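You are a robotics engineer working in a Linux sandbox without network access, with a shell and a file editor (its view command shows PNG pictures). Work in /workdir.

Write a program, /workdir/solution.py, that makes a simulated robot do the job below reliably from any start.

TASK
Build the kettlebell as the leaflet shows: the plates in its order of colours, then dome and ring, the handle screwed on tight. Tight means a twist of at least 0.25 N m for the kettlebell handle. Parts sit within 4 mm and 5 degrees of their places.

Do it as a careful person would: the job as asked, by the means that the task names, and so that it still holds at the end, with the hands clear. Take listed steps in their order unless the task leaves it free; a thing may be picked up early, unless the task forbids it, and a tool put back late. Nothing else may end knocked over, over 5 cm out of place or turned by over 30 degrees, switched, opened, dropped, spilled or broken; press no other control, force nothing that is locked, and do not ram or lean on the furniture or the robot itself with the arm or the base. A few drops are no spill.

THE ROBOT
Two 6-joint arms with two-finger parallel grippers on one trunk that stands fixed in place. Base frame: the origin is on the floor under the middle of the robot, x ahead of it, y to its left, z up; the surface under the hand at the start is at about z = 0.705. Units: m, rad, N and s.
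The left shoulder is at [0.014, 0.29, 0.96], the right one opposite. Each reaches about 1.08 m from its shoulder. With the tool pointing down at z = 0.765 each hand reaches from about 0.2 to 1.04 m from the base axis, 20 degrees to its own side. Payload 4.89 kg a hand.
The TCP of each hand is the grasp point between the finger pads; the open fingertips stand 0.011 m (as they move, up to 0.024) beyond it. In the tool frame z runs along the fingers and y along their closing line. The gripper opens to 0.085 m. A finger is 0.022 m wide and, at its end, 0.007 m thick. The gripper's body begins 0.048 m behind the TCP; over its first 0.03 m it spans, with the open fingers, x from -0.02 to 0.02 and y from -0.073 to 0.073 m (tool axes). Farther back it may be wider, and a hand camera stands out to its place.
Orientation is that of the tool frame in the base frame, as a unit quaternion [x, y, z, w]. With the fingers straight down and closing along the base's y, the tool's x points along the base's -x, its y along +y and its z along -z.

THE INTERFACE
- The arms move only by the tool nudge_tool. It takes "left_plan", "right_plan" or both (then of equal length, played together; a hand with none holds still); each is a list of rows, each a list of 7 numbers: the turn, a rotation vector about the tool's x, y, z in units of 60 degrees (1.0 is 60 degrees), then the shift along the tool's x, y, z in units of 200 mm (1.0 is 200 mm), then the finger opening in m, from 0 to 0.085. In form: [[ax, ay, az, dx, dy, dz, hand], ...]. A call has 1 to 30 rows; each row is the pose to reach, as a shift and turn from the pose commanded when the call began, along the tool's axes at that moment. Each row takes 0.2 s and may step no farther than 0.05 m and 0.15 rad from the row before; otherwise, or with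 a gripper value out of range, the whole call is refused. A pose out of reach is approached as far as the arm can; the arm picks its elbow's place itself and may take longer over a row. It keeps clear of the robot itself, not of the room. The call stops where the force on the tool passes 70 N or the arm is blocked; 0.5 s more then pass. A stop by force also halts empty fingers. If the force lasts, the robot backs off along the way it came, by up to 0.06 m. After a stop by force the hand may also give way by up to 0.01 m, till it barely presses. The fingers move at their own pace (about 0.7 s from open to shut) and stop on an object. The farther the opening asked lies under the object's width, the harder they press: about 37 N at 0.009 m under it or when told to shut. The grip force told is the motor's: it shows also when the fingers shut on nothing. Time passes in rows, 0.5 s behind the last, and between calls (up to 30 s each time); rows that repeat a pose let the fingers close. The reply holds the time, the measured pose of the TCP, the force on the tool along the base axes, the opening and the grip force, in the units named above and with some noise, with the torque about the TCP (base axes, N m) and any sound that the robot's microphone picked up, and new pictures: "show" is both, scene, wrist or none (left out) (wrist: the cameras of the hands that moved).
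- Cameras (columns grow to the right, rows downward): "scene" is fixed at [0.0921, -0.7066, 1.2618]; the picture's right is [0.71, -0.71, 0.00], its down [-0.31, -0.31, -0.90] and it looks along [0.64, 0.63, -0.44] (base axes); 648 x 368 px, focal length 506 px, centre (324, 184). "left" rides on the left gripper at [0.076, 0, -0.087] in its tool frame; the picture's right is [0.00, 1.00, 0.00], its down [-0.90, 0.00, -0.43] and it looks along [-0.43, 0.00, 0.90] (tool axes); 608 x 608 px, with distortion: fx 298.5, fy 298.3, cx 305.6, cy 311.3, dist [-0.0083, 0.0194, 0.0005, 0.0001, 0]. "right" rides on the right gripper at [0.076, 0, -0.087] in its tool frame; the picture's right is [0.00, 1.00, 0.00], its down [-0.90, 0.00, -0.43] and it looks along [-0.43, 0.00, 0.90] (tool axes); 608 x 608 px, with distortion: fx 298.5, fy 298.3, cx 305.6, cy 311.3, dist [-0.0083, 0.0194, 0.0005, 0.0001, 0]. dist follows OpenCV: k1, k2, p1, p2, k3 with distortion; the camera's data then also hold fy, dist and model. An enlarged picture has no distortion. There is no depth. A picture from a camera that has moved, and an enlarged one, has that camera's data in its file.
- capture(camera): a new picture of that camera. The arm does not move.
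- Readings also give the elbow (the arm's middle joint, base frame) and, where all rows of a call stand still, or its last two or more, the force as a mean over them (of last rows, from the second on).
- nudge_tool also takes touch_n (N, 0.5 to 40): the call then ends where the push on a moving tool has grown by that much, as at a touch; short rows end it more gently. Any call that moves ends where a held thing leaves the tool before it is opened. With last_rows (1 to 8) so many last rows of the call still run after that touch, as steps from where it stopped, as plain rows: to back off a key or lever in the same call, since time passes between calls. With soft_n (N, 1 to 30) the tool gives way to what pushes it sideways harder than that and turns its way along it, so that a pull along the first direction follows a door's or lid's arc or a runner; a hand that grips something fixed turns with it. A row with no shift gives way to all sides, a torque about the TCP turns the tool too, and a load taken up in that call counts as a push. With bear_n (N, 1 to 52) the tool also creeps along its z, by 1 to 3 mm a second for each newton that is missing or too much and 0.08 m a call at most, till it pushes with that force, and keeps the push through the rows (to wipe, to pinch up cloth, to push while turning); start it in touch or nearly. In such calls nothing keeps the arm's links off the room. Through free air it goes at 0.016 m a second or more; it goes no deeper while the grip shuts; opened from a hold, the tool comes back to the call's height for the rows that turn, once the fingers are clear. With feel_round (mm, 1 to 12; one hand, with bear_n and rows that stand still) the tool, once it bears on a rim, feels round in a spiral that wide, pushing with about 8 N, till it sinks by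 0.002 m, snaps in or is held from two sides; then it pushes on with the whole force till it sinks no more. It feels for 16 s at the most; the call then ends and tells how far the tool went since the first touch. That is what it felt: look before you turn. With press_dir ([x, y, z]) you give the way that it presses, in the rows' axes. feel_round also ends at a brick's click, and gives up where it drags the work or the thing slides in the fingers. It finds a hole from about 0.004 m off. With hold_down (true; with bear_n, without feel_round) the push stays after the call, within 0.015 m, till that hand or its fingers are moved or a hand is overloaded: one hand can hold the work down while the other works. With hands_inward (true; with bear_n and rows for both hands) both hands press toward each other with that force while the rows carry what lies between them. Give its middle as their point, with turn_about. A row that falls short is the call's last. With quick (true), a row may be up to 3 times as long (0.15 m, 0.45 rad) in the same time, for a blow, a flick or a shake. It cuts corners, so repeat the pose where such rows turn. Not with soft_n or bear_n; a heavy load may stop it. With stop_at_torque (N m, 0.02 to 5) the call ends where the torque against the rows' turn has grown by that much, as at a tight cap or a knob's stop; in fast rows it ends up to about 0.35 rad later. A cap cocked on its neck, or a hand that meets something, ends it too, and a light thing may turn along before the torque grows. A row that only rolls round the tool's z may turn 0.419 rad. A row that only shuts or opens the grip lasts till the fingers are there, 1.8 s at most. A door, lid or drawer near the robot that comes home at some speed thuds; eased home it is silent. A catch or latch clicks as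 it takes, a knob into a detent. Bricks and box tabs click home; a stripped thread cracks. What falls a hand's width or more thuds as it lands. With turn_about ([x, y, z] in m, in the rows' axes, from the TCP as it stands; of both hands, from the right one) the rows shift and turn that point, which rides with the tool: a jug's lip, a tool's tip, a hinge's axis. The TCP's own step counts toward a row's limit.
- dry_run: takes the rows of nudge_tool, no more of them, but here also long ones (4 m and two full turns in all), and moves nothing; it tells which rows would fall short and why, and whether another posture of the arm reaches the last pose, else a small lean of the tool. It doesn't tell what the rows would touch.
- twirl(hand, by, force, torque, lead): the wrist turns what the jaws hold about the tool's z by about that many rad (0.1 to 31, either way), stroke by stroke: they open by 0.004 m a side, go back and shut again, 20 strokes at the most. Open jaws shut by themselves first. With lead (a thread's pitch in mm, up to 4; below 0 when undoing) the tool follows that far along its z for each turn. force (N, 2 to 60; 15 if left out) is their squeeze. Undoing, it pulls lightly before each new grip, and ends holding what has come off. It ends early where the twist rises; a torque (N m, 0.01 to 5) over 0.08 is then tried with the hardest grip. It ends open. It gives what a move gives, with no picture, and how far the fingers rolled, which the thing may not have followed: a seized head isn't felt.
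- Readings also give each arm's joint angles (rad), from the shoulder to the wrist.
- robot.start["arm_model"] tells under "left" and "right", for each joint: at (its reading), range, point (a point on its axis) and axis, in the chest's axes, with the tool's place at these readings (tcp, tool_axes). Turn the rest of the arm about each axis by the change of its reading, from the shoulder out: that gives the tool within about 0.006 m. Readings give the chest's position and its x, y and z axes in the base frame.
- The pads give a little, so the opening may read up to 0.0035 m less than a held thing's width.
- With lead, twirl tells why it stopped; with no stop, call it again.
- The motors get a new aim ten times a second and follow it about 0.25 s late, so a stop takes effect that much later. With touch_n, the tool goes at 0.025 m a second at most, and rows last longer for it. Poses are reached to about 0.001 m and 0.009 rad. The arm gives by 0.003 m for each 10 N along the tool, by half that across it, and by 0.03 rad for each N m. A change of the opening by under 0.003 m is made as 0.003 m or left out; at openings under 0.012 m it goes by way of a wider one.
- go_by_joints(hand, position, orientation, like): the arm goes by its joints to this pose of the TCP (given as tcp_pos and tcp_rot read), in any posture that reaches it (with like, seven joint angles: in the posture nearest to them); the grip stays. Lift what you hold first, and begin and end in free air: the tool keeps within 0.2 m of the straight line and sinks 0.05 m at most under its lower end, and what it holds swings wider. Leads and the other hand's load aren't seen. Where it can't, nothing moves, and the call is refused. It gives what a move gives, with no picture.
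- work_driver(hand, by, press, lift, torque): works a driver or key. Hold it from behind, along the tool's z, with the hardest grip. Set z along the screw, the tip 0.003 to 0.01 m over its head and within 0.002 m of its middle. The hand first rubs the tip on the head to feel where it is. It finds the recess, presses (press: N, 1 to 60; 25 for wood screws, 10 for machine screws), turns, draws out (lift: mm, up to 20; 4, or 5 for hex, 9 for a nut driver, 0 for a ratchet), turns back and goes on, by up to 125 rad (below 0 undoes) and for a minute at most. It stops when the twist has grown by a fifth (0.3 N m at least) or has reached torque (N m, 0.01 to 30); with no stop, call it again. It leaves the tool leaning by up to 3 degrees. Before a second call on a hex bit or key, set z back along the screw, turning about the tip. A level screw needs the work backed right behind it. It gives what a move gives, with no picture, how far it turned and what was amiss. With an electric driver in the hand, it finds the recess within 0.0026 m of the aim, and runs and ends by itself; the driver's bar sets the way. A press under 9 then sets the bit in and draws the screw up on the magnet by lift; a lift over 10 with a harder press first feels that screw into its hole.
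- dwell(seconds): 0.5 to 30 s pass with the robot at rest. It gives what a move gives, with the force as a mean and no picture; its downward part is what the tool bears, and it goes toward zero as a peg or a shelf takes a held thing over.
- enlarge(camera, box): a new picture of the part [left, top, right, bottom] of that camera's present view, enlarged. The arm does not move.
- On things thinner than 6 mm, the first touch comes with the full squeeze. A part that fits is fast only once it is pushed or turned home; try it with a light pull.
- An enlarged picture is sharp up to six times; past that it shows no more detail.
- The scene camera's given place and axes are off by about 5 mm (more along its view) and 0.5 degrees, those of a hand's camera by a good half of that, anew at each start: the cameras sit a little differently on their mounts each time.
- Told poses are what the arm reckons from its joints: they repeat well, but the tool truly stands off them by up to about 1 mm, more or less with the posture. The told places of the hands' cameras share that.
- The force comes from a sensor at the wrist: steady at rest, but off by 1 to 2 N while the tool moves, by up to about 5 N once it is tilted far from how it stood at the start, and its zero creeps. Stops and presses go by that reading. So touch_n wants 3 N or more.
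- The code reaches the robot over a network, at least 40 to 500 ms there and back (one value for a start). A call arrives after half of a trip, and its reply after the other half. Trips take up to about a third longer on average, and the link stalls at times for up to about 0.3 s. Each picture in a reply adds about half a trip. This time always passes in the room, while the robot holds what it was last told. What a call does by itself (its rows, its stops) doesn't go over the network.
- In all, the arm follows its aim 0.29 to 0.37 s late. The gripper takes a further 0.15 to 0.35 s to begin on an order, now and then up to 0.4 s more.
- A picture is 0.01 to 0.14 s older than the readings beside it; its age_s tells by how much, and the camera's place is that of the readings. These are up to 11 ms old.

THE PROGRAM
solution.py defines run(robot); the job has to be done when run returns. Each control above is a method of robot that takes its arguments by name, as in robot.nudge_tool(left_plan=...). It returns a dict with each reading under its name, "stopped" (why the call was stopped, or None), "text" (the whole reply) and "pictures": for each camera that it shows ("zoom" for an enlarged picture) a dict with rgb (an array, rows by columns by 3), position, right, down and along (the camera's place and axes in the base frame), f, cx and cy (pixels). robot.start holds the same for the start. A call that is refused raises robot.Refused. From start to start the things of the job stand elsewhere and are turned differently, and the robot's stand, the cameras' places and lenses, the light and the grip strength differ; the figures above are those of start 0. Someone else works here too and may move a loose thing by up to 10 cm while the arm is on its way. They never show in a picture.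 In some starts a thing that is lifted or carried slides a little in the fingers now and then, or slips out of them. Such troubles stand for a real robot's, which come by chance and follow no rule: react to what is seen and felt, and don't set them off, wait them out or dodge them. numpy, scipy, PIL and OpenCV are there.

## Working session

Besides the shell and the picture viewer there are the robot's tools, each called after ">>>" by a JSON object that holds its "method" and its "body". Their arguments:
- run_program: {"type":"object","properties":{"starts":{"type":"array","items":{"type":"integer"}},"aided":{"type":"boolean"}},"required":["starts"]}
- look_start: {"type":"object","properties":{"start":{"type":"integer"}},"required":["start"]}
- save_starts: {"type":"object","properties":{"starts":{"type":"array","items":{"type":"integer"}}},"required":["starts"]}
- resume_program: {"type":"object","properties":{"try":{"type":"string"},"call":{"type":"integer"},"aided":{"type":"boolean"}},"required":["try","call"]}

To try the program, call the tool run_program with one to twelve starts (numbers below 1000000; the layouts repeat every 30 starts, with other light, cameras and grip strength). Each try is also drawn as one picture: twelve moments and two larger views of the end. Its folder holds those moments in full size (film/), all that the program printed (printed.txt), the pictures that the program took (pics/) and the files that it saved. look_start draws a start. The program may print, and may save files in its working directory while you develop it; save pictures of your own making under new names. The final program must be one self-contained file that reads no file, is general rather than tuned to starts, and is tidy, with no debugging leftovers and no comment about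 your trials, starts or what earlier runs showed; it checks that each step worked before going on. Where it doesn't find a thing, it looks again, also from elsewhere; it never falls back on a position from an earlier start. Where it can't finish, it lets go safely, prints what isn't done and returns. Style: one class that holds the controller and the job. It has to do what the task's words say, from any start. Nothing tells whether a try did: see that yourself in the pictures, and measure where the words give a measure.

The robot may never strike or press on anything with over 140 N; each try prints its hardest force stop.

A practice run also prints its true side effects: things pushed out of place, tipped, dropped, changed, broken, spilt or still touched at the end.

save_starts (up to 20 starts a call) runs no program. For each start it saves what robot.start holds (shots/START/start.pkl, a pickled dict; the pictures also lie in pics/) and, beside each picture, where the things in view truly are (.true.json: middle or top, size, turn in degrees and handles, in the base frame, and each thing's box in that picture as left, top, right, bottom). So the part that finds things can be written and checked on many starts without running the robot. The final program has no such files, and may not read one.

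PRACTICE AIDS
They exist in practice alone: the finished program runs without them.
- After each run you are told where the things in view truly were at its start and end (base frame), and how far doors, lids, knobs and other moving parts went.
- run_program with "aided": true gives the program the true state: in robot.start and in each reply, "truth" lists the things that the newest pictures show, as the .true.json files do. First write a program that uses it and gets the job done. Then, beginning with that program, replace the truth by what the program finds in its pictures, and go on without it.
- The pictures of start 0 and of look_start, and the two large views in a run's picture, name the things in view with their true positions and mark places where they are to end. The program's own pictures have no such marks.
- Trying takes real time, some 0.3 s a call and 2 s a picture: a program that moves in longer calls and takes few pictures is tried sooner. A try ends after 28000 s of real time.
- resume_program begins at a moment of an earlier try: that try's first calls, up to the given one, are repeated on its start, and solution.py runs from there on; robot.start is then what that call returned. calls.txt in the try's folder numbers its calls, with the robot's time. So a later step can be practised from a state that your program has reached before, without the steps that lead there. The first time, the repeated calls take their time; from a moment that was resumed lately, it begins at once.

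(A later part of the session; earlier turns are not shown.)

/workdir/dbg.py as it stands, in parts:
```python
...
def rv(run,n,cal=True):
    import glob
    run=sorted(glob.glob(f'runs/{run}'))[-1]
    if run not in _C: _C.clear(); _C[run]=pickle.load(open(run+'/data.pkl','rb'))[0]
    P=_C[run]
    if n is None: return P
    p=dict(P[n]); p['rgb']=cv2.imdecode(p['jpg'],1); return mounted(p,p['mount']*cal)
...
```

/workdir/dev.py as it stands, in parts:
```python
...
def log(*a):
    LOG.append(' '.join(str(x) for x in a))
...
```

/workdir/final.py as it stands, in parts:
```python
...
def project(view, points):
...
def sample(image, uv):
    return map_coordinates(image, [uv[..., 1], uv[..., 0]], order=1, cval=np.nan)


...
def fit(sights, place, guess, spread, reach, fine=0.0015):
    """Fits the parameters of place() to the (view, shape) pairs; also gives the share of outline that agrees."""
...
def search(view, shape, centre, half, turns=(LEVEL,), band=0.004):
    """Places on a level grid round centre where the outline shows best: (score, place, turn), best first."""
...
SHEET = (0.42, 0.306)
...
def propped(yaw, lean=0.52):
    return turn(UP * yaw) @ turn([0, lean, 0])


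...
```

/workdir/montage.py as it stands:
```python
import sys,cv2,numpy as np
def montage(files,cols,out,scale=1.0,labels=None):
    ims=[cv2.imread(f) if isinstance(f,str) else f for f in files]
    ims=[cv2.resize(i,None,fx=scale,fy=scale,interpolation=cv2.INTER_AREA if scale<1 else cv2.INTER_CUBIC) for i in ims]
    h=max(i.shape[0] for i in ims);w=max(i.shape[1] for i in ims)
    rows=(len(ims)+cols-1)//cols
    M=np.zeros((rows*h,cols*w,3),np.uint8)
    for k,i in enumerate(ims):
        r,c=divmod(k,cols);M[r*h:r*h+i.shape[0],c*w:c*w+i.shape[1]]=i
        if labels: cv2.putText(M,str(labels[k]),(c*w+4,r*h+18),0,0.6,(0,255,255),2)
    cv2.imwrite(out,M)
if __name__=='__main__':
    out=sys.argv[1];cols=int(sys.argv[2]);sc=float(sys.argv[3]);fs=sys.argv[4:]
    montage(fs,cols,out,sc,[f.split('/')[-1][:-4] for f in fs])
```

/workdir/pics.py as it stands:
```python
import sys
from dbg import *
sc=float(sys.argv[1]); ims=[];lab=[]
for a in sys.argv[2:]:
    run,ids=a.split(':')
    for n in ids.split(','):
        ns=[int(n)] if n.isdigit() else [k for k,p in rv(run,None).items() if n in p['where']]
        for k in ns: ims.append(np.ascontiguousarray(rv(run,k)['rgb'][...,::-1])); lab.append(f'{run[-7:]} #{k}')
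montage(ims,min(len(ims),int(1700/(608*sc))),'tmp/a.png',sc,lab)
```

View /workdir/tmp/a.png

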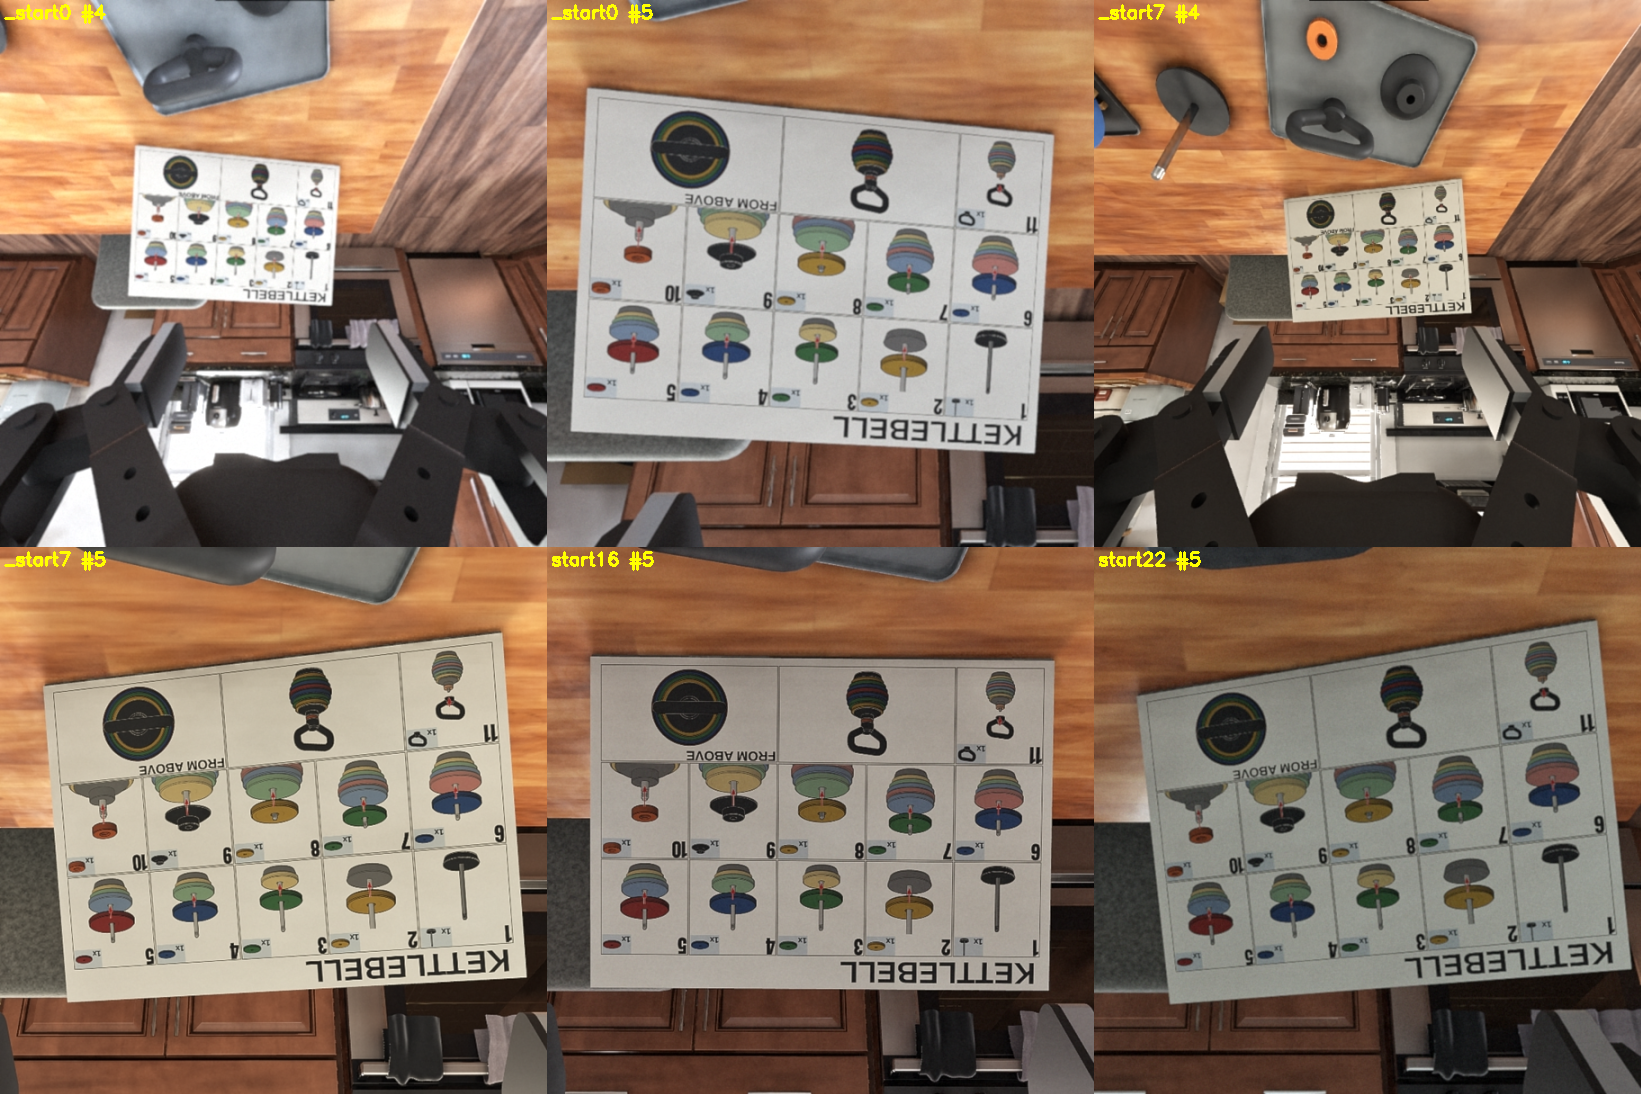

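```bash
cd /workdir; cat > t11.py <<'EOF'
from dbg import *
import final as F, glob
ims=[];lab=[]
for run in ['013_start0','013_start7','013_start16','013_start22','013_start9','013_start13']:
    v=rv(run,4); y=0.3
    _, place, R = search(v, F.LEAFLET, np.array([1.0, y, F.TABLE]), (0.25, 0.5),[F.propped(a) for a in np.radians(np.arange(-35, 36, 5))], band=0.01)[0]
    x, q, _ = fit([(v, F.LEAFLET)], lambda p: (F.propped(*p[3:]), p[:3]),[*place, np.arctan2(-R[0, 1], R[1, 1]), 0.52], [0.02] * 3 + [0.1] * 2, 0.02, 0.004)
    R=F.propped(*x[3:]); z=rv(run,5)
    a,b=np.meshgrid(np.linspace(0,1,560),np.linspace(0,1,408))
    P=np.stack([0*a,(0.5-a)*F.SHEET[0],(1-b)*F.SHEET[1]],-1)@R.T+x[:3]
    uv=project(z,P).astype(np.float32); im=cv2.remap(z['rgb'],uv[...,0],uv[...,1],1)[...,::-1].copy()
    for s in range(1,8):
        cv2.circle(im,(int(560*(0.19+0.191*(s%5))),int(408*(0.135+0.293*(s//5)))),16,(255,0,255),1)
    ims.append(im); lab.append(run); print(run,x,q)
montage(ims,3,'tmp/a.png',1,lab)
EOF
python3 t11.py
```

```text
013_start0 [ 0.9872  0.2301  0.7019 -0.1142  0.475 ] 0.9111111
013_start7 [1.0752 0.3011 0.707  0.1438 0.462 ] 0.8888889
013_start16 [ 1.0855  0.3272  0.698  -0.0089  0.4766] 0.9222222
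013_start22 [1.0731 0.3563 0.7043 0.2084 0.4858] 0.8936115
013_start9 [ 1.022   0.3352  0.7016 -0.1233  0.4831] 0.9319931
013_start13 [0.9514 0.32   0.7042 0.0998 0.4951] 0.9111111
```

View /workdir/tmp/a.png

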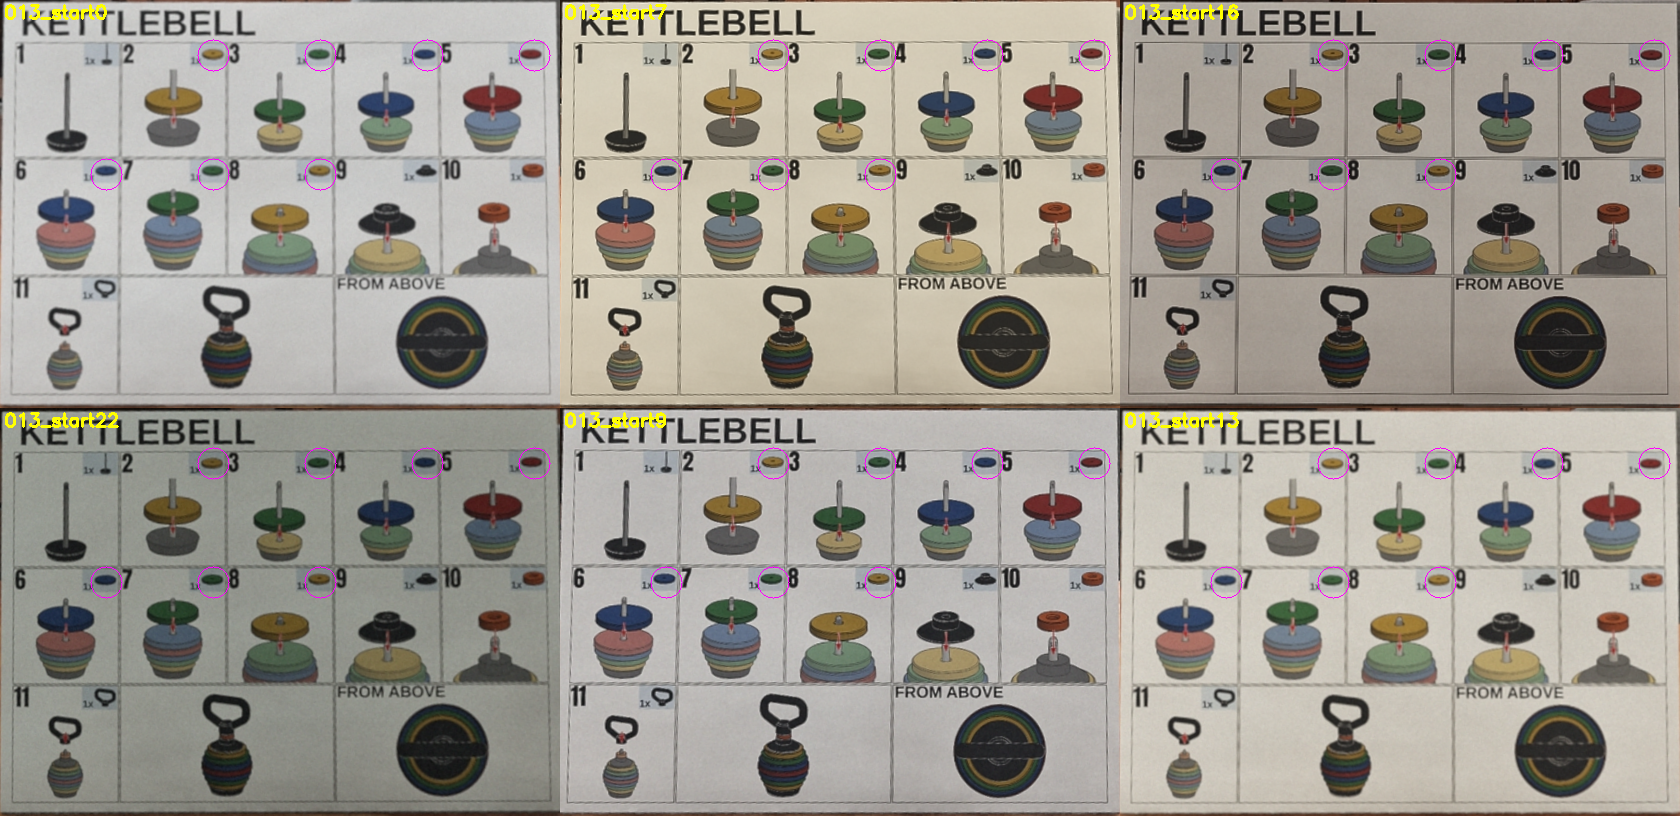

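```bash
cd /workdir; cat > t11.py <<'EOF'
from dbg import *
import final as F, glob
for run in sorted(glob.glob('runs/013*')):
    run=run[5:]
    v=rv(run,4); y=0.3
    _, place, R = search(v, F.LEAFLET, np.array([1.0, y, F.TABLE]), (0.25, 0.5),[F.propped(a) for a in np.radians(np.arange(-35, 36, 5))], band=0.01)[0]
    x, q, _ = fit([(v, F.LEAFLET)], lambda p: (F.propped(*p[3:]), p[:3]),[*place, np.arctan2(-R[0, 1], R[1, 1]), 0.52], [0.02] * 3 + [0.1] * 2, 0.02, 0.004)
    R=F.propped(*x[3:]); view=rv(run,5); SHEET=F.SHEET
    def patch(across, down, half):
        a, b = np.meshgrid(np.linspace(-half, half, 25), np.linspace(-half, half, 25))
        points = np.stack([0 * a, (0.5 - across) * SHEET[0] + a, (1 - down) * SHEET[1] + b], -1)
        uv = project(view, points @ R.T + x[:3])
        return np.nan_to_num([sample(view['rgb'][..., c].astype(float), uv).ravel() for c in range(3)])
    paper = np.median(patch(0.5, 0.5, 0.13), axis=1, keepdims=True) + 1
    o=[];o2=[]
    for step in range(1, 8):
        for out,args in ((o,(0.188 + 0.191 * (step % 5), 0.133 + 0.287 * (step // 5), 0.01)),(o2,(0.118 + 0.191 * (step % 5), 0.245 + 0.265 * (step // 5), 0.016))):
            rgb = patch(*args) / paper; r,g,b=rgb
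            chroma = (r - (g + b) / 2 + 0.866j * (g - b))/(rgb.max(0)+0.1)
            s = chroma[np.argsort(-abs(chroma))[:40 if out is o else 120]].mean()
            out.append(f'{abs(s):.2f}/{np.degrees(np.angle(s)):4.0f}')
    print(run[4:].ljust(8),f'{q:.2f}',' '.join(o),' | ',' '.join(o2))
EOF
python3 t11.py
```

```text
start0   0.91 0.46/  42 0.28/ 129 0.40/-139 0.49/  -0 0.40/-138 0.28/ 129 0.46/  42  |  0.48/  42 0.30/ 128 0.41/-138 0.52/   0 0.41/-139 0.28/ 125 0.48/  42
start11  0.86 0.49/  42 0.31/ 128 0.41/-139 0.51/   0 0.42/-139 0.30/ 129 0.48/  42  |  0.49/  42 0.31/ 128 0.41/-139 0.53/   0 0.41/-138 0.28/ 125 0.49/  43
start13  0.91 0.46/  41 0.28/ 125 0.38/-139 0.49/   1 0.38/-138 0.28/ 126 0.46/  41  |  0.49/  42 0.30/ 124 0.39/-139 0.53/   1 0.38/-137 0.28/ 121 0.49/  42
start16  0.92 0.48/  40 0.28/ 128 0.40/-139 0.49/  -0 0.39/-138 0.29/ 128 0.48/  40  |  0.49/  41 0.30/ 127 0.39/-137 0.52/   0 0.40/-137 0.28/ 124 0.48/  41
start18  0.93 0.47/  44 0.30/ 119 0.37/-142 0.51/   2 0.36/-141 0.30/ 119 0.47/  44  |  0.49/  44 0.31/ 119 0.37/-141 0.54/   3 0.36/-140 0.30/ 117 0.49/  45
start22  0.89 0.47/  41 0.30/ 130 0.42/-139 0.50/  -1 0.41/-139 0.30/ 130 0.48/  40  |  0.50/  42 0.32/ 129 0.43/-138 0.53/   1 0.42/-138 0.29/ 126 0.50/  42
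start25  0.92 0.46/  42 0.28/ 128 0.40/-138 0.50/  -0 0.41/-138 0.29/ 129 0.46/  42  |  0.49/  42 0.30/ 127 0.43/-139 0.53/   0 0.42/-138 0.28/ 126 0.49/  42
start26  0.87 0.53/  41 0.30/ 122 0.38/-140 0.52/   1 0.38/-139 0.29/ 122 0.50/  40  |  0.49/  41 0.30/ 122 0.37/-138 0.53/   1 0.37/-138 0.28/ 118 0.50/  41
start29  0.88 0.46/  43 0.29/ 126 0.39/-139 0.50/   1 0.40/-139 0.29/ 126 0.47/  42  |  0.49/  42 0.30/ 125 0.39/-138 0.52/   1 0.40/-139 0.28/ 123 0.49/  43
start5   0.90 0.46/  43 0.29/ 127 0.40/-139 0.50/  -0 0.39/-139 0.29/ 126 0.46/  43  |  0.49/  43 0.30/ 125 0.42/-140 0.54/   1 0.41/-139 0.29/ 124 0.49/  43
start7   0.89 0.47/  41 0.28/ 125 0.38/-139 0.49/   1 0.37/-139 0.28/ 125 0.47/  40  |  0.48/  41 0.30/ 125 0.38/-138 0.51/   1 0.37/-138 0.28/ 121 0.48/  41
start9   0.93 0.47/  41 0.28/ 129 0.40/-138 0.48/  -0 0.40/-138 0.28/ 129 0.47/  42  |  0.49/  41 0.30/ 128 0.41/-138 0.51/  -0 0.40/-137 0.28/ 126 0.48/  42
```

```bash
cd /workdir; grep -n -E "FAULT|====|stopped|Stopped" runs/013_start18/log.txt | cut -c1-260 | head -40
```

```text
8:==== set_up() after call 5; rod None mounts [0. 0. 0. 0. 0. 0.] [0. 0. 0. 0. 0. 0.]
116:==== add_plate('yellow',) after call 28; rod [0.6278 0.068  0.    ] mounts [-1.3 -3.   1.1 -0.6 -0.3 -2.7] [-0.7 -2.3  2.4  1.  -4.  -2.1]
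148:==== add_plate('green',) after call 48; rod [0.6277 0.0681 0.    ] mounts [-1.3 -3.   1.1 -0.6 -0.3 -2.7] [-0.7 -2.3  2.4  1.  -4.  -2.1]
153:#52 [125] r ease<take_plate<add_plate p [ 0.6    -0.3424  0.782 ] F [-0.3 -0.5 -1.8] M [-0.01 -0.32  0.15] op 0.0237 q6 -0.03 >> stopped in row 6 (right hand): the force on the tool changed by as much as was asked; the commanded pose now lies on the row's 
154:  !! FAULT the right hand was stopped in row 6 (right hand): the force on the tool changed by as much as was asked; the commanded pose now lies on the row's line, as far along as the tool got
160:==== add_plate('green',) after call 56; rod [0.6277 0.0681 0.    ] mounts [-1.3 -3.   1.1 -0.6 -0.3 -2.7] [-0.7 -2.3  2.4  1.  -4.  -2.1]
212:==== add_plate('blue',) after call 80; rod [0.6272 0.0681 0.    ] mounts [-1.3 -3.   1.1 -0.6 -0.3 -2.7] [-0.7 -2.3  2.4  1.  -4.  -2.1]
244:==== add_plate('red',) after call 100; rod [0.627  0.0681 0.    ] mounts [-1.3 -3.   1.1 -0.6 -0.3 -2.7] [-0.7 -2.3  2.4  1.  -4.  -2.1]
276:==== add_plate('blue',) after call 120; rod [0.6271 0.068  0.    ] mounts [-1.3 -3.   1.1 -0.6 -0.3 -2.7] [-0.7 -2.3  2.4  1.  -4.  -2.1]
281:  !! FAULT the blue plate is not where it was seen
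287:==== add_plate('blue',) after call 127; rod [0.6271 0.068  0.    ] mounts [-1.3 -3.   1.1 -0.6 -0.3 -2.7] [-0.7 -2.3  2.4  1.  -4.  -2.1]
289:  !! FAULT the right hand fell short
295:==== add_plate('blue',) after call 132; rod [0.6271 0.068  0.    ] mounts [-1.3 -3.   1.1 -0.6 -0.3 -2.7] [-0.7 -2.3  2.4  1.  -4.  -2.1]
297:  !! FAULT the right hand fell short
303:==== add_plate('blue',) after call 137; rod [0.6271 0.068  0.    ] mounts [-1.3 -3.   1.1 -0.6 -0.3 -2.7] [-0.7 -2.3  2.4  1.  -4.  -2.1]
305:  !! FAULT the right hand fell short
311:==== add_plate('blue',) after call 142; rod [0.6271 0.068  0.    ] mounts [-1.3 -3.   1.1 -0.6 -0.3 -2.7] [-0.7 -2.3  2.4  1.  -4.  -2.1]
313:  !! FAULT the right hand fell short
319:  !! FAULT the blue plate is not done
```

```bash
cd /workdir; sed -n '148,166p;276,296p' runs/013_start18/log.txt | cut -c1-420; python3 pics.py 0.7 013_start18:take_plate
```

```text
==== add_plate('green',) after call 48; rod [0.6277 0.0681 0.    ] mounts [-1.3 -3.   1.1 -0.6 -0.3 -2.7] [-0.7 -2.3  2.4  1.  -4.  -2.1]
#49 [115] r travel<take_plate<add_plate p [ 0.499  -0.3378  0.8993] F [-0.2 -0.1 -2. ] M [ 0.01 -0.32  0.14] op 0.0237 q6 -0.037 
#50 [121] r ease<take_plate<add_plate p [ 0.5323 -0.3394  0.7932] F [ 0.4 -0.4 -1.9] M [-0.01 -0.31  0.17] op 0.0237 q6 -0.031 
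#51 enlarge right take_plate<add_plate 
     fit take_plate green [-0.0006  0.0019] q=0.91
#52 [125] r ease<take_plate<add_plate p [ 0.6    -0.3424  0.782 ] F [-0.3 -0.5 -1.8] M [-0.01 -0.32  0.15] op 0.0237 q6 -0.03 >> stopped in row 6 (right hand): the force on the tool changed by as much as was asked; the commanded pose now lies on the row's line, as far along as the tool got
  !! FAULT the right hand was stopped in row 6 (right hand): the force on the tool changed by as much as was asked; the commanded pose now lies on the row's line, as far along as the tool got
#53 [126] l back_off p [0.6294 0.1292 1.0322] F [ 0.  -0.3 -0.2] M [ 0.06  0.01 -0.02] op 0.0851 q6 1.77 
#54 [129] r back_off p [ 0.5295 -0.3412  0.7823] F [ 0.7 -0.6 -2.1] M [ 0.02 -0.3   0.19] op 0.0237 q6 -0.04 
#55 [132] r back_off p [ 0.5295 -0.3413  0.9497] F [ 0.4 -0.4 -2.4] M [ 0.   -0.37  0.13] op 0.0237 q6 -0.04 
#56 enlarge left seated TRUTH plate0.139[0.652, -0.108, 0.779] y-178 t90; plate0.111[0.652, -0.147, 0.765] y-177 t90; plate0.145[0.652, -0.186, 0.782] y-178 t90; plate0.139[0.653, -0.303, 0.778] y0 t90
     fit seated green [0.6277 0.0681 0.751 ] q=0.00
==== add_plate('green',) after call 56; rod [0.6277 0.0681 0.    ] mounts [-1.3 -3.   1.1 -0.6 -0.3 -2.7] [-0.7 -2.3  2.4  1.  -4.  -2.1]
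#57 [135] r travel<survey<survey_rack<choose_plate<take_plate<add_plate p [ 0.5644 -0.2695  1.1054] F [ 0.3 -0.7 -1.1] M [ 0.07 -0.06  0.08] op 0.0237 q6 0.03 
#58 capture right survey<survey_rack<choose_plate<take_plate<add_plate 
     search yellow [(0.57, [0.656, -0.142]), (0.54, [0.66, -0.146])]
     fit survey_rack yellow [ 0.6559 -0.1442 -0.0433] q=0.47
     fit survey_rack yellow [0.6296 0.0266 0.3797] q=0.21
     search green [(0.94, [0.656, -0.222]), (0.87, [0.66, -0.342])]
==== add_plate('blue',) after call 120; rod [0.6271 0.068  0.    ] mounts [-1.3 -3.   1.1 -0.6 -0.3 -2.7] [-0.7 -2.3  2.4  1.  -4.  -2.1]
#121 [264] r travel<take_plate<add_plate p [ 0.4897 -0.3032  0.8991] F [ 0.   0.  -2.5] M [ 0.   -0.39  0.1 ] op 0.0237 q6 -0.012 
#122 [269] r ease<take_plate<add_plate p [ 0.5237 -0.3019  0.7996] F [-0.3 -0.1 -2.1] M [-0.03 -0.35  0.12] op 0.0237 q6 -0.01 
#123 enlarge right take_plate<add_plate 
     fit take_plate blue [-0.     -0.0083] q=0.02
  !! FAULT the blue plate is not where it was seen
#124 [271] l back_off p [0.6294 0.1291 1.0322] F [ 0.1 -0.1 -0.2] M [ 0.01  0.02 -0.02] op 0.0851 q6 1.77 
#125 [273] r back_off p [ 0.4539 -0.3014  0.8   ] F [ 0.2  0.  -2.3] M [-0.01 -0.38  0.1 ] op 0.0237 q6 -0.014 
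#126 [275] r back_off p [ 0.4544 -0.3015  0.9068] F [ 0.2  0.2 -2.7] M [-0.04 -0.41  0.07] op 0.0237 q6 -0.014 >> right hand out of reach, approached as far as the arm can: row 8 (row 8: the arm would meet the robot's body; short by 0.013 m and 0.0 rad)
#127 enlarge left seated 
     fit seated blue [0.6271 0.068  0.799 ] q=0.00
==== add_plate('blue',) after call 127; rod [0.6271 0.068  0.    ] mounts [-1.3 -3.   1.1 -0.6 -0.3 -2.7] [-0.7 -2.3  2.4  1.  -4.  -2.1]
#128 [277] r travel<survey<survey_rack<choose_plate<take_plate<add_plate p [ 0.4545 -0.3015  0.9067] F [ 0.3 -0.2 -2.6] M [-0.02 -0.41  0.12] op 0.0237 q6 -0.014 >> right hand out of reach, approached as far as the arm can: row 1 (row 1: the arm would meet the robot's body; short by 0.027 m and 0.0 rad)
  !! FAULT the right hand fell short
#129 [278] l back_off p [0.6294 0.1291 1.0322] F [ 0.  -0.2  0.1] M [ 0.01  0.   -0.02] op 0.0851 q6 1.77 
#130 [279] r back_off p [ 0.4545 -0.3015  0.9067] F [ 0.   0.2 -3. ] M [-0.04 -0.46  0.06] op 0.0237 q6 -0.014 >> right hand out of reach, approached as far as the arm can: row 1 (row 1: the arm would meet the robot's body; short by 0.01 m and 0.0 rad)
#131 [280] r back_off p [ 0.4545 -0.3015  0.9067] F [ 0.1  0.  -2.7] M [-0.04 -0.43  0.1 ] op 0.0237 q6 -0.014 >> right hand out of reach, approached as far as the arm can: row 1 (row 1: the arm would meet the robot's body; short by 0.014 m and 0.0 rad)
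#132 enlarge left seated 
     fit seated blue [0.6271 0.068  0.799 ] q=0.00
==== add_plate('blue',) after call 132; rod [0.6271 0.068  0.    ] mounts [-1.3 -3.   1.1 -0.6 -0.3 -2.7] [-0.7 -2.3  2.4  1.  -4.  -2.1]
#133 [281] r travel<survey<survey_rack<choose_plate<take_plate<add_plate p [ 0.4545 -0.3015  0.9067] F [ 0.2  0.1 -2.7] M [-0.03 -0.41  0.09] op 0.0237 q6 -0.014 >> right hand out of reach, approached as far as the arm can: row 1 (row 1: the arm would meet the robot's body; short by 0.027 m and 0.0 rad)
```

View /workdir/tmp/a.png

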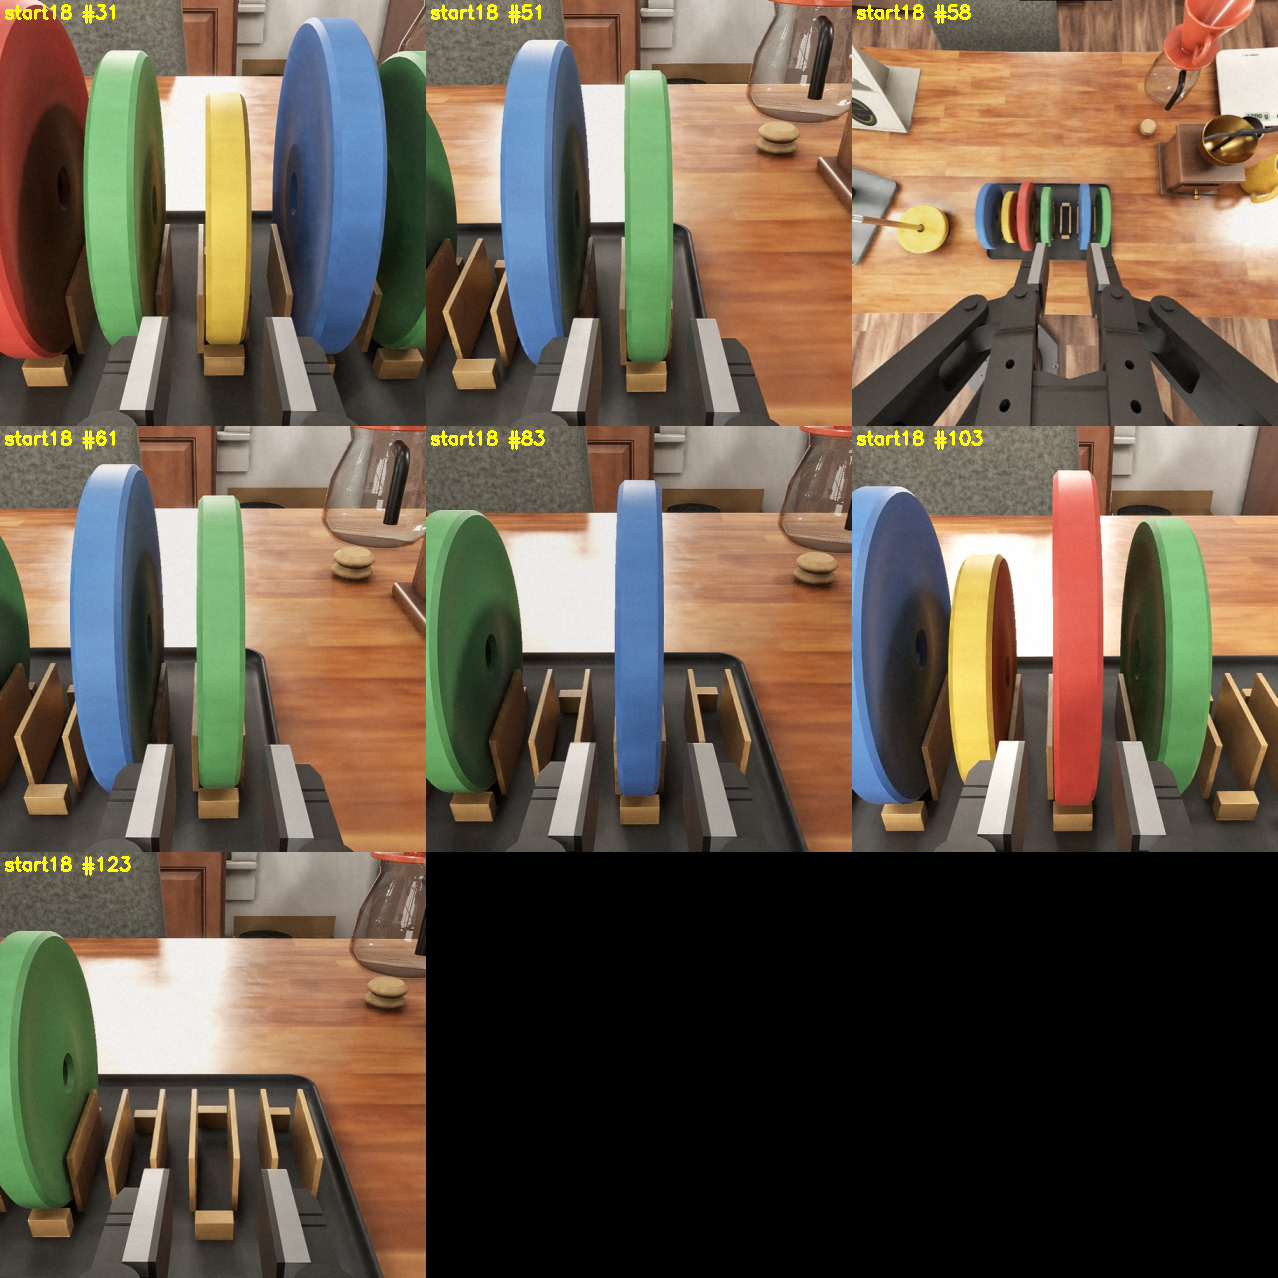

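```bash
cd /workdir; awk '/==== add_handle/{c++} c==1||c==2' runs/013_start25/log.txt | cut -c1-330 | head -70; echo; grep -n -B14 -A3 "did not get the ring" runs/013_start11/log.txt | cut -c1-300
```

```text
==== add_handle() after call 227; rod [0.7939 0.0403 0.    ] mounts [-1.3  0.6 -0.3 -0.4  0.6 -0.1] [ 0.5  1.4 -1.2  2.7 -0.  -1.1]
#228 enlarge left watch_rod<add_handle 
     fit watch_rod orange [0.7943 0.041 ] q=1.00
     search pale [(1.0, [0.7939, 0.0403])]
     fit tip_seen pale [0.7937 0.0401] q=0.67
#229 [522] l travel<survey<survey_parts<take_part<add_handle p [0.6624 0.3012 1.1406] F [-0.8 -0.5 -0.2] M [ 0.06 -0.13  0.02] op 0.0616 q6 -0.03 
#230 capture left survey<survey_parts<take_part<add_handle 
     search dark [(0.53, [0.612, 0.008]), (0.49, [0.608, 0.14])]
     fit survey_parts dark [0.6089 0.0085 1.5635] q=0.43
     fit survey_parts dark [0.6085 0.1389 1.5665] q=0.46
     fit survey_parts dark [0.6082 0.2935 1.5849] q=0.46
     fit survey_parts dark [0.7614 0.0846 0.6258] q=0.24
     fit survey_parts dark [0.551  0.3474 0.0408] q=0.35
     fit survey_parts dark [0.6081 0.3049 1.5864] q=0.42
     fit survey_parts dark [0.7459 0.0688 0.8282] q=0.24
     fit survey_parts dark [0.771  0.0926 0.1549] q=0.22
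#231 [531] l travel<take_part<add_handle p [0.6091 0.0091 0.9589] F [-1.   0.4 -0.3] M [-0.07 -0.13  0.02] op 0.0616 q6 -1.127 
#232 [532] l take_part<add_handle p [0.6087 0.0083 0.8804] F [-0.7 -0.2  0.2] M [ 0.03 -0.1   0.04] op 0.0616 q6 -1.134 
#233 capture left take_part<add_handle 
     fit take_part dark [0.61   0.0085 1.5701] q=0.41
#234 [537] l ease<take_part<add_handle p [0.6103 0.0083 0.8147] F [-1.2  0.4  0.6] M [-0.06 -0.17  0.03] op 0.0616 q6 -1.129 
#235 [539] l set_fingers<grasp<take_part<add_handle p [0.6103 0.0083 0.8148] F [-1.2  0.3  0.7] M [-0.05 -0.17  0.04] op 0.0 q6 -1.129 
#236 [540] l grasp<take_part<add_handle p [0.6103 0.0083 0.8148] F [-1.   0.4  0.5] M [-0.06 -0.14  0.04] op 0.0 q6 -1.129 
  !! FAULT the fingers did not get the handle
#237 [542] l set_fingers<back_off p [0.6103 0.0083 0.8148] F [-1.4  0.3  0.7] M [-0.06 -0.2   0.04] op 0.0248 q6 -1.129 
#238 [546] l back_off p [0.609  0.0085 1.0201] F [-1.1 -0.1 -0.6] M [ 0.   -0.17  0.02] op 0.0248 q6 -1.129 
#239 [547] r back_off p [ 0.5003 -0.2999  0.9996] F [-0.5  2.1 -2.2] M [-0.09 -0.31 -0.27] op 0.0236 q6 -0.016 
==== add_handle() after call 239; rod [0.7937 0.0401 0.    ] mounts [-1.3  0.6 -0.3 -0.4  0.6 -0.1] [ 0.5  1.4 -1.2  2.7 -0.  -1.1]
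#240 [554] l travel<watch_rod<add_handle p [0.7926 0.1009 1.0328] F [-1.6  0.   0. ] M [-0.03 -0.23  0.06] op 0.0248 q6 1.772 
#241 enlarge left watch_rod<add_handle 
     fit watch_rod orange [0.794  0.0409] q=1.00
     search pale [(1.0, [0.7937, 0.0401])]
     fit tip_seen pale [0.7935 0.04  ] q=0.67
#242 [559] l travel<survey<survey_parts<take_part<add_handle p [0.6631 0.3017 1.1396] F [-1.  -0.1 -0.2] M [ 0.   -0.16  0.01] op 0.0248 q6 -0.033 
#243 capture left survey<survey_parts<take_part<add_handle 
     search dark [(0.52, [0.612, 0.008]), (0.49, [0.608, 0.276])]
     fit survey_parts dark [0.6086 0.0094 1.5691] q=0.39
     fit survey_parts dark [0.6084 0.2775 1.5775] q=0.45
     fit survey_parts dark [0.6086 0.1399 1.5727] q=0.48
     fit survey_parts dark [ 0.552   0.3526 -0.0468] q=0.34
     fit survey_parts dark [0.7613 0.0846 0.5888] q=0.25
     fit survey_parts dark [0.6083 0.294  1.5833] q=0.45
     fit survey_parts dark [0.7457 0.069  0.8339] q=0.24
     fit survey_parts dark [0.7645 0.0867 0.5245] q=0.26
#244 [569] l travel<take_part<add_handle p [0.6103 0.1394 0.9596] F [-0.6  0.4  0.5] M [-0.07 -0.08  0.03] op 0.06 q6 -1.314 
#245 [570] l take_part<add_handle p [0.6086 0.1403 0.88  ] F [-0.6  0.1  0.3] M [-0.04 -0.09  0.02] op 0.06 q6 -1.318 
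#246 capture left take_part<add_handle 
     fit take_part dark [0.6095 0.1392 1.5682] q=0.39
#247 [574] l ease<take_part<add_handle p [0.6095 0.1393 0.8152] F [-0.9 -0.4  0.5] M [ 0.05 -0.13  0.03] op 0.06 q6 -1.316 
#248 [576] l set_fingers<grasp<take_part<add_handle p [0.6094 0.1393 0.8153] F [-0.5 -0.1 -0.1] M [ 0.   -0.07  0.03] op 0.0 q6 -1.316 
#249 [578] l grasp<take_part<add_handle p [0.6094 0.1393 0.8152] F [-0.3 -0.1  0. ] M [ 0.01 -0.05  0.03] op 0.0 q6 -1.316 
  !! FAULT the fingers did not get the handle
#250 [580] l set_fingers<back_off p [0.6094 0.1393 0.8152] F [-0.7  0.   0.1] M [-0.01 -0.11  0.04] op 0.0248 q6 -1.316 
#251 [584] l back_off p [0.6087 0.1391 1.0199] F [-0.9  0.1 -0.1] M [-0.02 -0.14  0.  ] op 0.0248 q6 -1.314 
#252 [585] r back_off p [ 0.5003 -0.2999  0.9996] F [-0.7  2.3 -1.9] M [-0.06 -0.29 -0.33] op 0.0236 q6 -0.016 

443-     fit survey_parts dark [0.7995 0.2628 1.3684] q=0.75
444-     fit survey_parts dark [0.5228 0.1041 1.5732] q=0.27
445-     fit survey_parts dark [0.7995 0.2628 1.3688] q=0.75
446-     fit survey_parts dark [0.5233 0.2106 1.5648] q=0.29
447-     fit survey_parts dark [0.7036 0.0505 1.0387] q=0.31
448-     fit survey_parts dark [0.6525 0.2712 1.4055] q=0.29
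449-#204 [422] l travel<take_part<add_cap p [0.701  0.2507 0.9603] F [ 0.2 -0.2  0.6] M [0.01 0.03 0.03] op 0.0625 q6 0.227 
450-#205 [423] l take_part<add_cap p [0.7007 0.2513 0.8799] F [ 0.3 -0.5  0.7] M [0.06 0.05 0.02] op 0.0625 q6 0.227 
451-#206 [427] l ease<take_part<add_cap p [0.7008 0.2508 0.8104] F [ 0.2 -0.3  0.9] M [0.03 0.02 0.02] op 0.0625 q6 0.229 
452-#207 capture left take_part<add_cap 
453-     fit take_part orange [0.7015 0.2523 0.0059] q=1.00
454-#208 [431] l ease<take_part<add_cap p [0.7012 0.2524 0.7326] F [ 0.1 -0.4  0.9] M [0.05 0.02 0.03] op 0.0625 q6 0.23 
455-#209 [433] l set_fingers<grasp<take_part<add_cap p [0.7012 0.2524 0.7326] F [ 0.2 -0.6  0.9] M [0.08 0.02 0.04] op 0.0 q6 0.23 
456-#210 [435] l grasp<take_part<add_cap p [0.7012 0.2524 0.7327] F [ 0.5 -0.4  0.9] M [0.05 0.07 0.02] op 0.0 q6 0.23 
457:  !! FAULT the fingers did not get the ring
458-#211 [436] l set_fingers<back_off p [0.7012 0.2524 0.7326] F [ 0.4 -0.9  0.9] M [0.12 0.06 0.02] op 0.0249 q6 0.23 
459-#212 [441] l back_off p [0.7003 0.2518 1.0202] F [ 0.4 -0.8 -0.1] M [0.11 0.07 0.  ] op 0.0249 q6 0.232 
460-#213 [442] r back_off p [ 0.5    -0.3     1.0001] F [0.9 1.2 1. ] M [-0.03  0.23 -0.1 ] op 0.0235 q6 -0.01 
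```

```bash
cd /workdir; sed -n 458,490p runs/013_start11/log.txt | cut -c1-250 | grep -v "fit survey"; python3 pics.py 0.9 013_start25:230,233 013_start11:207; python3 - <<'EOF'
from dbg import *
P=rv('013_start11',None); print([(k,p['where']) for k,p in P.items() if 200<k<225])
EOF
```

```text
#211 [436] l set_fingers<back_off p [0.7012 0.2524 0.7326] F [ 0.4 -0.9  0.9] M [0.12 0.06 0.02] op 0.0249 q6 0.23 
#212 [441] l back_off p [0.7003 0.2518 1.0202] F [ 0.4 -0.8 -0.1] M [0.11 0.07 0.  ] op 0.0249 q6 0.232 
#213 [442] r back_off p [ 0.5    -0.3     1.0001] F [0.9 1.2 1. ] M [-0.03  0.23 -0.1 ] op 0.0235 q6 -0.01 
#214 [446] l travel<seated p [0.7348 0.1237 1.0318] F [ 0.4 -0.4  0.8] M [0.08 0.09 0.03] op 0.0249 q6 1.747 
#215 enlarge left seated TRUTH ring[0.742, 0.331, 0.715] y-94 t0
     fit seated orange [0.7347 0.0633 0.869 ] q=0.00
==== add_cap('ring',) after call 215; rod [0.7347 0.0633 0.    ] mounts [ 1.9  1.7  1.8 -0.9  3.9 -2. ] [1.1 2.  1.4 0.6 1.3 1.4]
#216 [448] r travel<park_right<add_cap p [ 0.5    -0.2999  1.0003] F [1.1 1.2 1. ] M [-0.03  0.23 -0.13] op 0.0235 q6 -0.014 
#217 [452] l travel<survey<survey_parts<take_part<add_cap p [0.6622 0.2988 1.14  ] F [ 0.2 -0.8  0.2] M [0.12 0.04 0.02] op 0.0249 q6 -0.019 
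#218 capture left survey<survey_parts<take_part<add_cap 
     search orange [(1.0, [0.74, 0.328]), (0.53, [0.912, 0.372])]
     search dark [(0.74, [0.8, 0.264]), (0.49, [0.524, 0.032])]
#219 [459] l travel<take_part<add_cap p [0.74   0.3307 0.9599] F [-0.3 -0.8  1.1] M [ 0.1  -0.02  0.02] op 0.062 q6 -0.066 
#220 [460] l take_part<add_cap p [0.7402 0.3323 0.8803] F [ 0.  -0.6  0.9] M [0.09 0.   0.03] op 0.062 q6 -0.066 
#221 [464] l ease<take_part<add_cap p [0.7397 0.3314 0.8101] F [ 0.1 -0.1  1. ] M [0.03 0.03 0.02] op 0.062 q6 -0.072 
#222 capture left take_part<add_cap 
     fit take_part orange [ 0.7409  0.3307 -0.0024] q=1.00
[(203, 'survey<survey_parts<take_part<add_cap'), (207, 'take_part<add_cap'), (215, 'seated'), (218, 'survey<survey_parts<take_part<add_cap'), (222, 'take_part<add_cap')]
```

View /workdir/tmp/a.png

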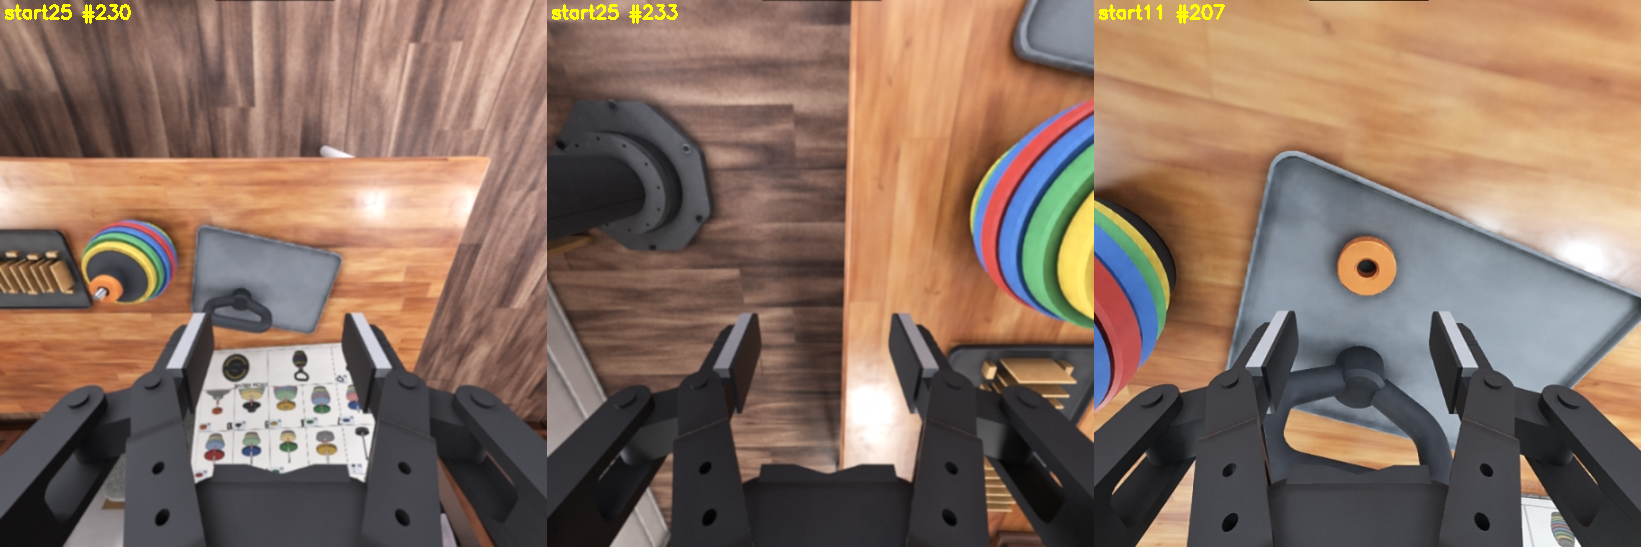

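```bash
cd /workdir; grep -h "fit take_part" runs/01[23]*/log.txt | awk '{print $3,$NF}' | sort | uniq -c | awk '{printf "%s %s x%s; ",$2,$3,$1}'; echo; echo; for r in runs/01[23]*; do echo $r $(grep -h "fit held_place" $r/log.txt | cut -d'[' -f2 | tr -s ' ' | tr '\n' '|'); done; echo; grep -B12 "not where it was seen" runs/013_start25/log.txt runs/013_start11/log.txt | grep -E "take_plate" | cut -c1-200
```

```text
dark q=0.39 x4; dark q=0.41 x1; dark q=0.77 x1; dark q=0.78 x1; dark q=0.81 x1; dark q=0.82 x1; dark q=0.83 x1; dark q=0.84 x1; dark q=0.86 x1; dark q=0.87 x4; dark q=0.93 x1; dark q=0.94 x1; dark q=0.95 x1; dark q=0.98 x1; dark q=0.99 x1; dark q=1.00 x1; orange q=0.72 x1; orange q=0.84 x1; orange q=0.88 x1; orange q=0.91 x1; orange q=0.92 x1; orange q=0.98 x1; orange q=1.00 x4; 

runs/012_start2 -0.001 0. -0.0013 -0.037 ] q=0.74| 0.0008 0.0002 0.0006 -0.0036] q=0.86| 0.0026 0.0044 -0.003 0.0043] q=0.39|
runs/012_start23 -0.0019 -0.0009 -0.0012 -0.0568] q=0.76|-0.0015 -0.001 -0.0002 -0.0292] q=0.88| 0.001 0.0039 -0.0041 0.0068] q=0.38|
runs/012_start27 -0.0021 -0.0001 -0.0006 -0.0526] q=0.71|-0.0005 -0.0007 0.0009 0.0044] q=0.86| 0.0014 -0.0002 -0.0007 0. ] q=0.41|
runs/012_start9
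runs/013_start0
runs/013_start11 -0.0017 -0.0003 0.0003 -0.0039] q=0.87|-0.0001 0. 0.0012 -0.0056] q=0.84|-0.0011 0.0002 -0.0005 -0.0117] q=0.44|
runs/013_start13 -0.0009 0.0004 -0.0003 -0.0057] q=0.86| 0.0008 0.0006 0.0012 -0.017 ] q=0.83|-0.0009 0.0001 -0.0075 -0.0082] q=0.61|
runs/013_start16
runs/013_start18
runs/013_start22
runs/013_start25 0.001 0.0002 -0.0001 -0.0037] q=0.88| 0.0035 -0.0001 0.0025 0.0008] q=0.73|
runs/013_start26 -0.0003 -0.0005 -0.0041 0.0155] q=0.87| 0.0002 -0.0007 -0.0003 -0.0079] q=0.87| 0.0005 0.0002 -0.0019 -0.0086] q=0.37|
runs/013_start29 -0.0007 -0.0003 -0.0028 0.0157] q=0.87| 0.0009 -0.0003 0.0009 -0.0119] q=0.79| 0.0004 0.0001 -0.0055 -0.0159] q=0.44|
runs/013_start5 -0.0008 0.0009 -0.0043 0.0002] q=0.90| 0.0013 0.0007 0.0018 -0.0033] q=0.82|0.0003 0.0003 0.0002 0.0052] q=0.39|
runs/013_start7
runs/013_start9

runs/013_start25/log.txt-#119 [284] r travel<take_plate<add_plate p [ 0.6926 -0.3541  0.898 ] F [-0.8  2.4 -1.9] M [-0.07 -0.31 -0.31] op 0.024 q6 -0.024 
runs/013_start25/log.txt-#120 [289] r ease<take_plate<add_plate p [ 0.7286 -0.3549  0.7999] F [-0.7  2.5 -1.6] M [-0.09 -0.25 -0.34] op 0.0236 q6 -0.026 
runs/013_start25/log.txt-#121 enlarge right take_plate<add_plate 
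runs/013_start25/log.txt-     fit take_plate blue [-0.0001 -0.0043] q=0.06
runs/013_start11/log.txt-#110 [235] r travel<take_plate<add_plate p [ 0.5814 -0.2983  0.8994] F [1.3 1.3 1.3] M [-0.01  0.26 -0.14] op 0.0235 q6 0.002 
runs/013_start11/log.txt-#111 [240] r ease<take_plate<add_plate p [ 0.6154 -0.2998  0.8003] F [1.  1.  1.3] M [-0.02  0.27 -0.07] op 0.0235 q6 0.002 
runs/013_start11/log.txt-#112 enlarge right take_plate<add_plate 
runs/013_start11/log.txt-     fit take_plate blue [-0.      0.0027] q=0.00
```

```bash
cd /workdir; python3 - <<'EOF'
import glob,re
import numpy as np
for r in sorted(glob.glob('runs/01[23]*')):
    L=open(r+'/log.txt').read().split('\n'); out=[]; first=True
    for l in L:
        if l.startswith('===='): first=True; rod=re.search(r'rod \[([^\]]*)\]',l); rod=np.array(rod.group(1).split(),float) if rod else None
        if 'fit centre_plate' in l and first:
            first=False; x=np.array(re.search(r'\[([^\]]*)\]',l).group(1).split(),float)
            out.append('%.0f,%.0f,%.0f'%tuple((x-[rod[0],rod[1],0.922])*1000))
    if out: print(r[5:],' '.join(out))
EOF
grep -h "lower_on_rod" runs/01[23]*/log.txt | grep -c . ; grep -h "lower_on_rod<add_plate" runs/01[23]*/log.txt | grep '>>' | cut -c1-200 | head
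```

```text
012_start2 2,0,1 1,0,-1 2,-1,0 -1,-1,1 -0,0,-1 0,0,-1 1,-27,-0
012_start23 -0,1,0 0,1,-1 1,1,-1 -0,1,-0 0,1,-1 -0,0,-0 1,-1,2
012_start27 -6,-1,1 0,0,0 0,0,-3 1,1,0 -2,-1,-0 0,-1,-1 -7,-0,2
013_start11 -3,1,2 2,1,-2 0,2,1 2,2,1 2,2,-0 -1,2,1 -4,-1,1
013_start13 -2,2,2 1,1,-0 -1,0,1 -2,2,2 2,-1,-1 -1,2,0 2,3,1
013_start18 -3,-0,2 -5,-1,-1 -1,1,-1 -1,1,1
013_start25 2,-1,-1 1,0,-1 -12,-3,-1 0,0,0 2,0,-1 1,-1,-1 -2,-1,0
013_start26 6,-25,1 0,-3,-0 6,-32,-1 -1,-0,-1 -2,1,-1 1,-1,-2 3,-50,0
013_start29 -1,-0,-0 1,-1,-1 0,-1,-2 1,-1,-1 1,-1,-2 0,-3,-0 1,-1,1
013_start5 1,1,2 3,4,0 0,-1,0 2,-2,1 2,1,0 1,0,1 -0,2,2
93
#95 [234] r lower_on_rod<add_plate p [0.7519 0.0426 0.7946] F [-0.8  2.6 -4.7] M [-0.03  0.12 -0.31] op 0.016 q6 -1.569 >> stopped in row 8 (right hand): the force on the tool changed by as much as wa
```

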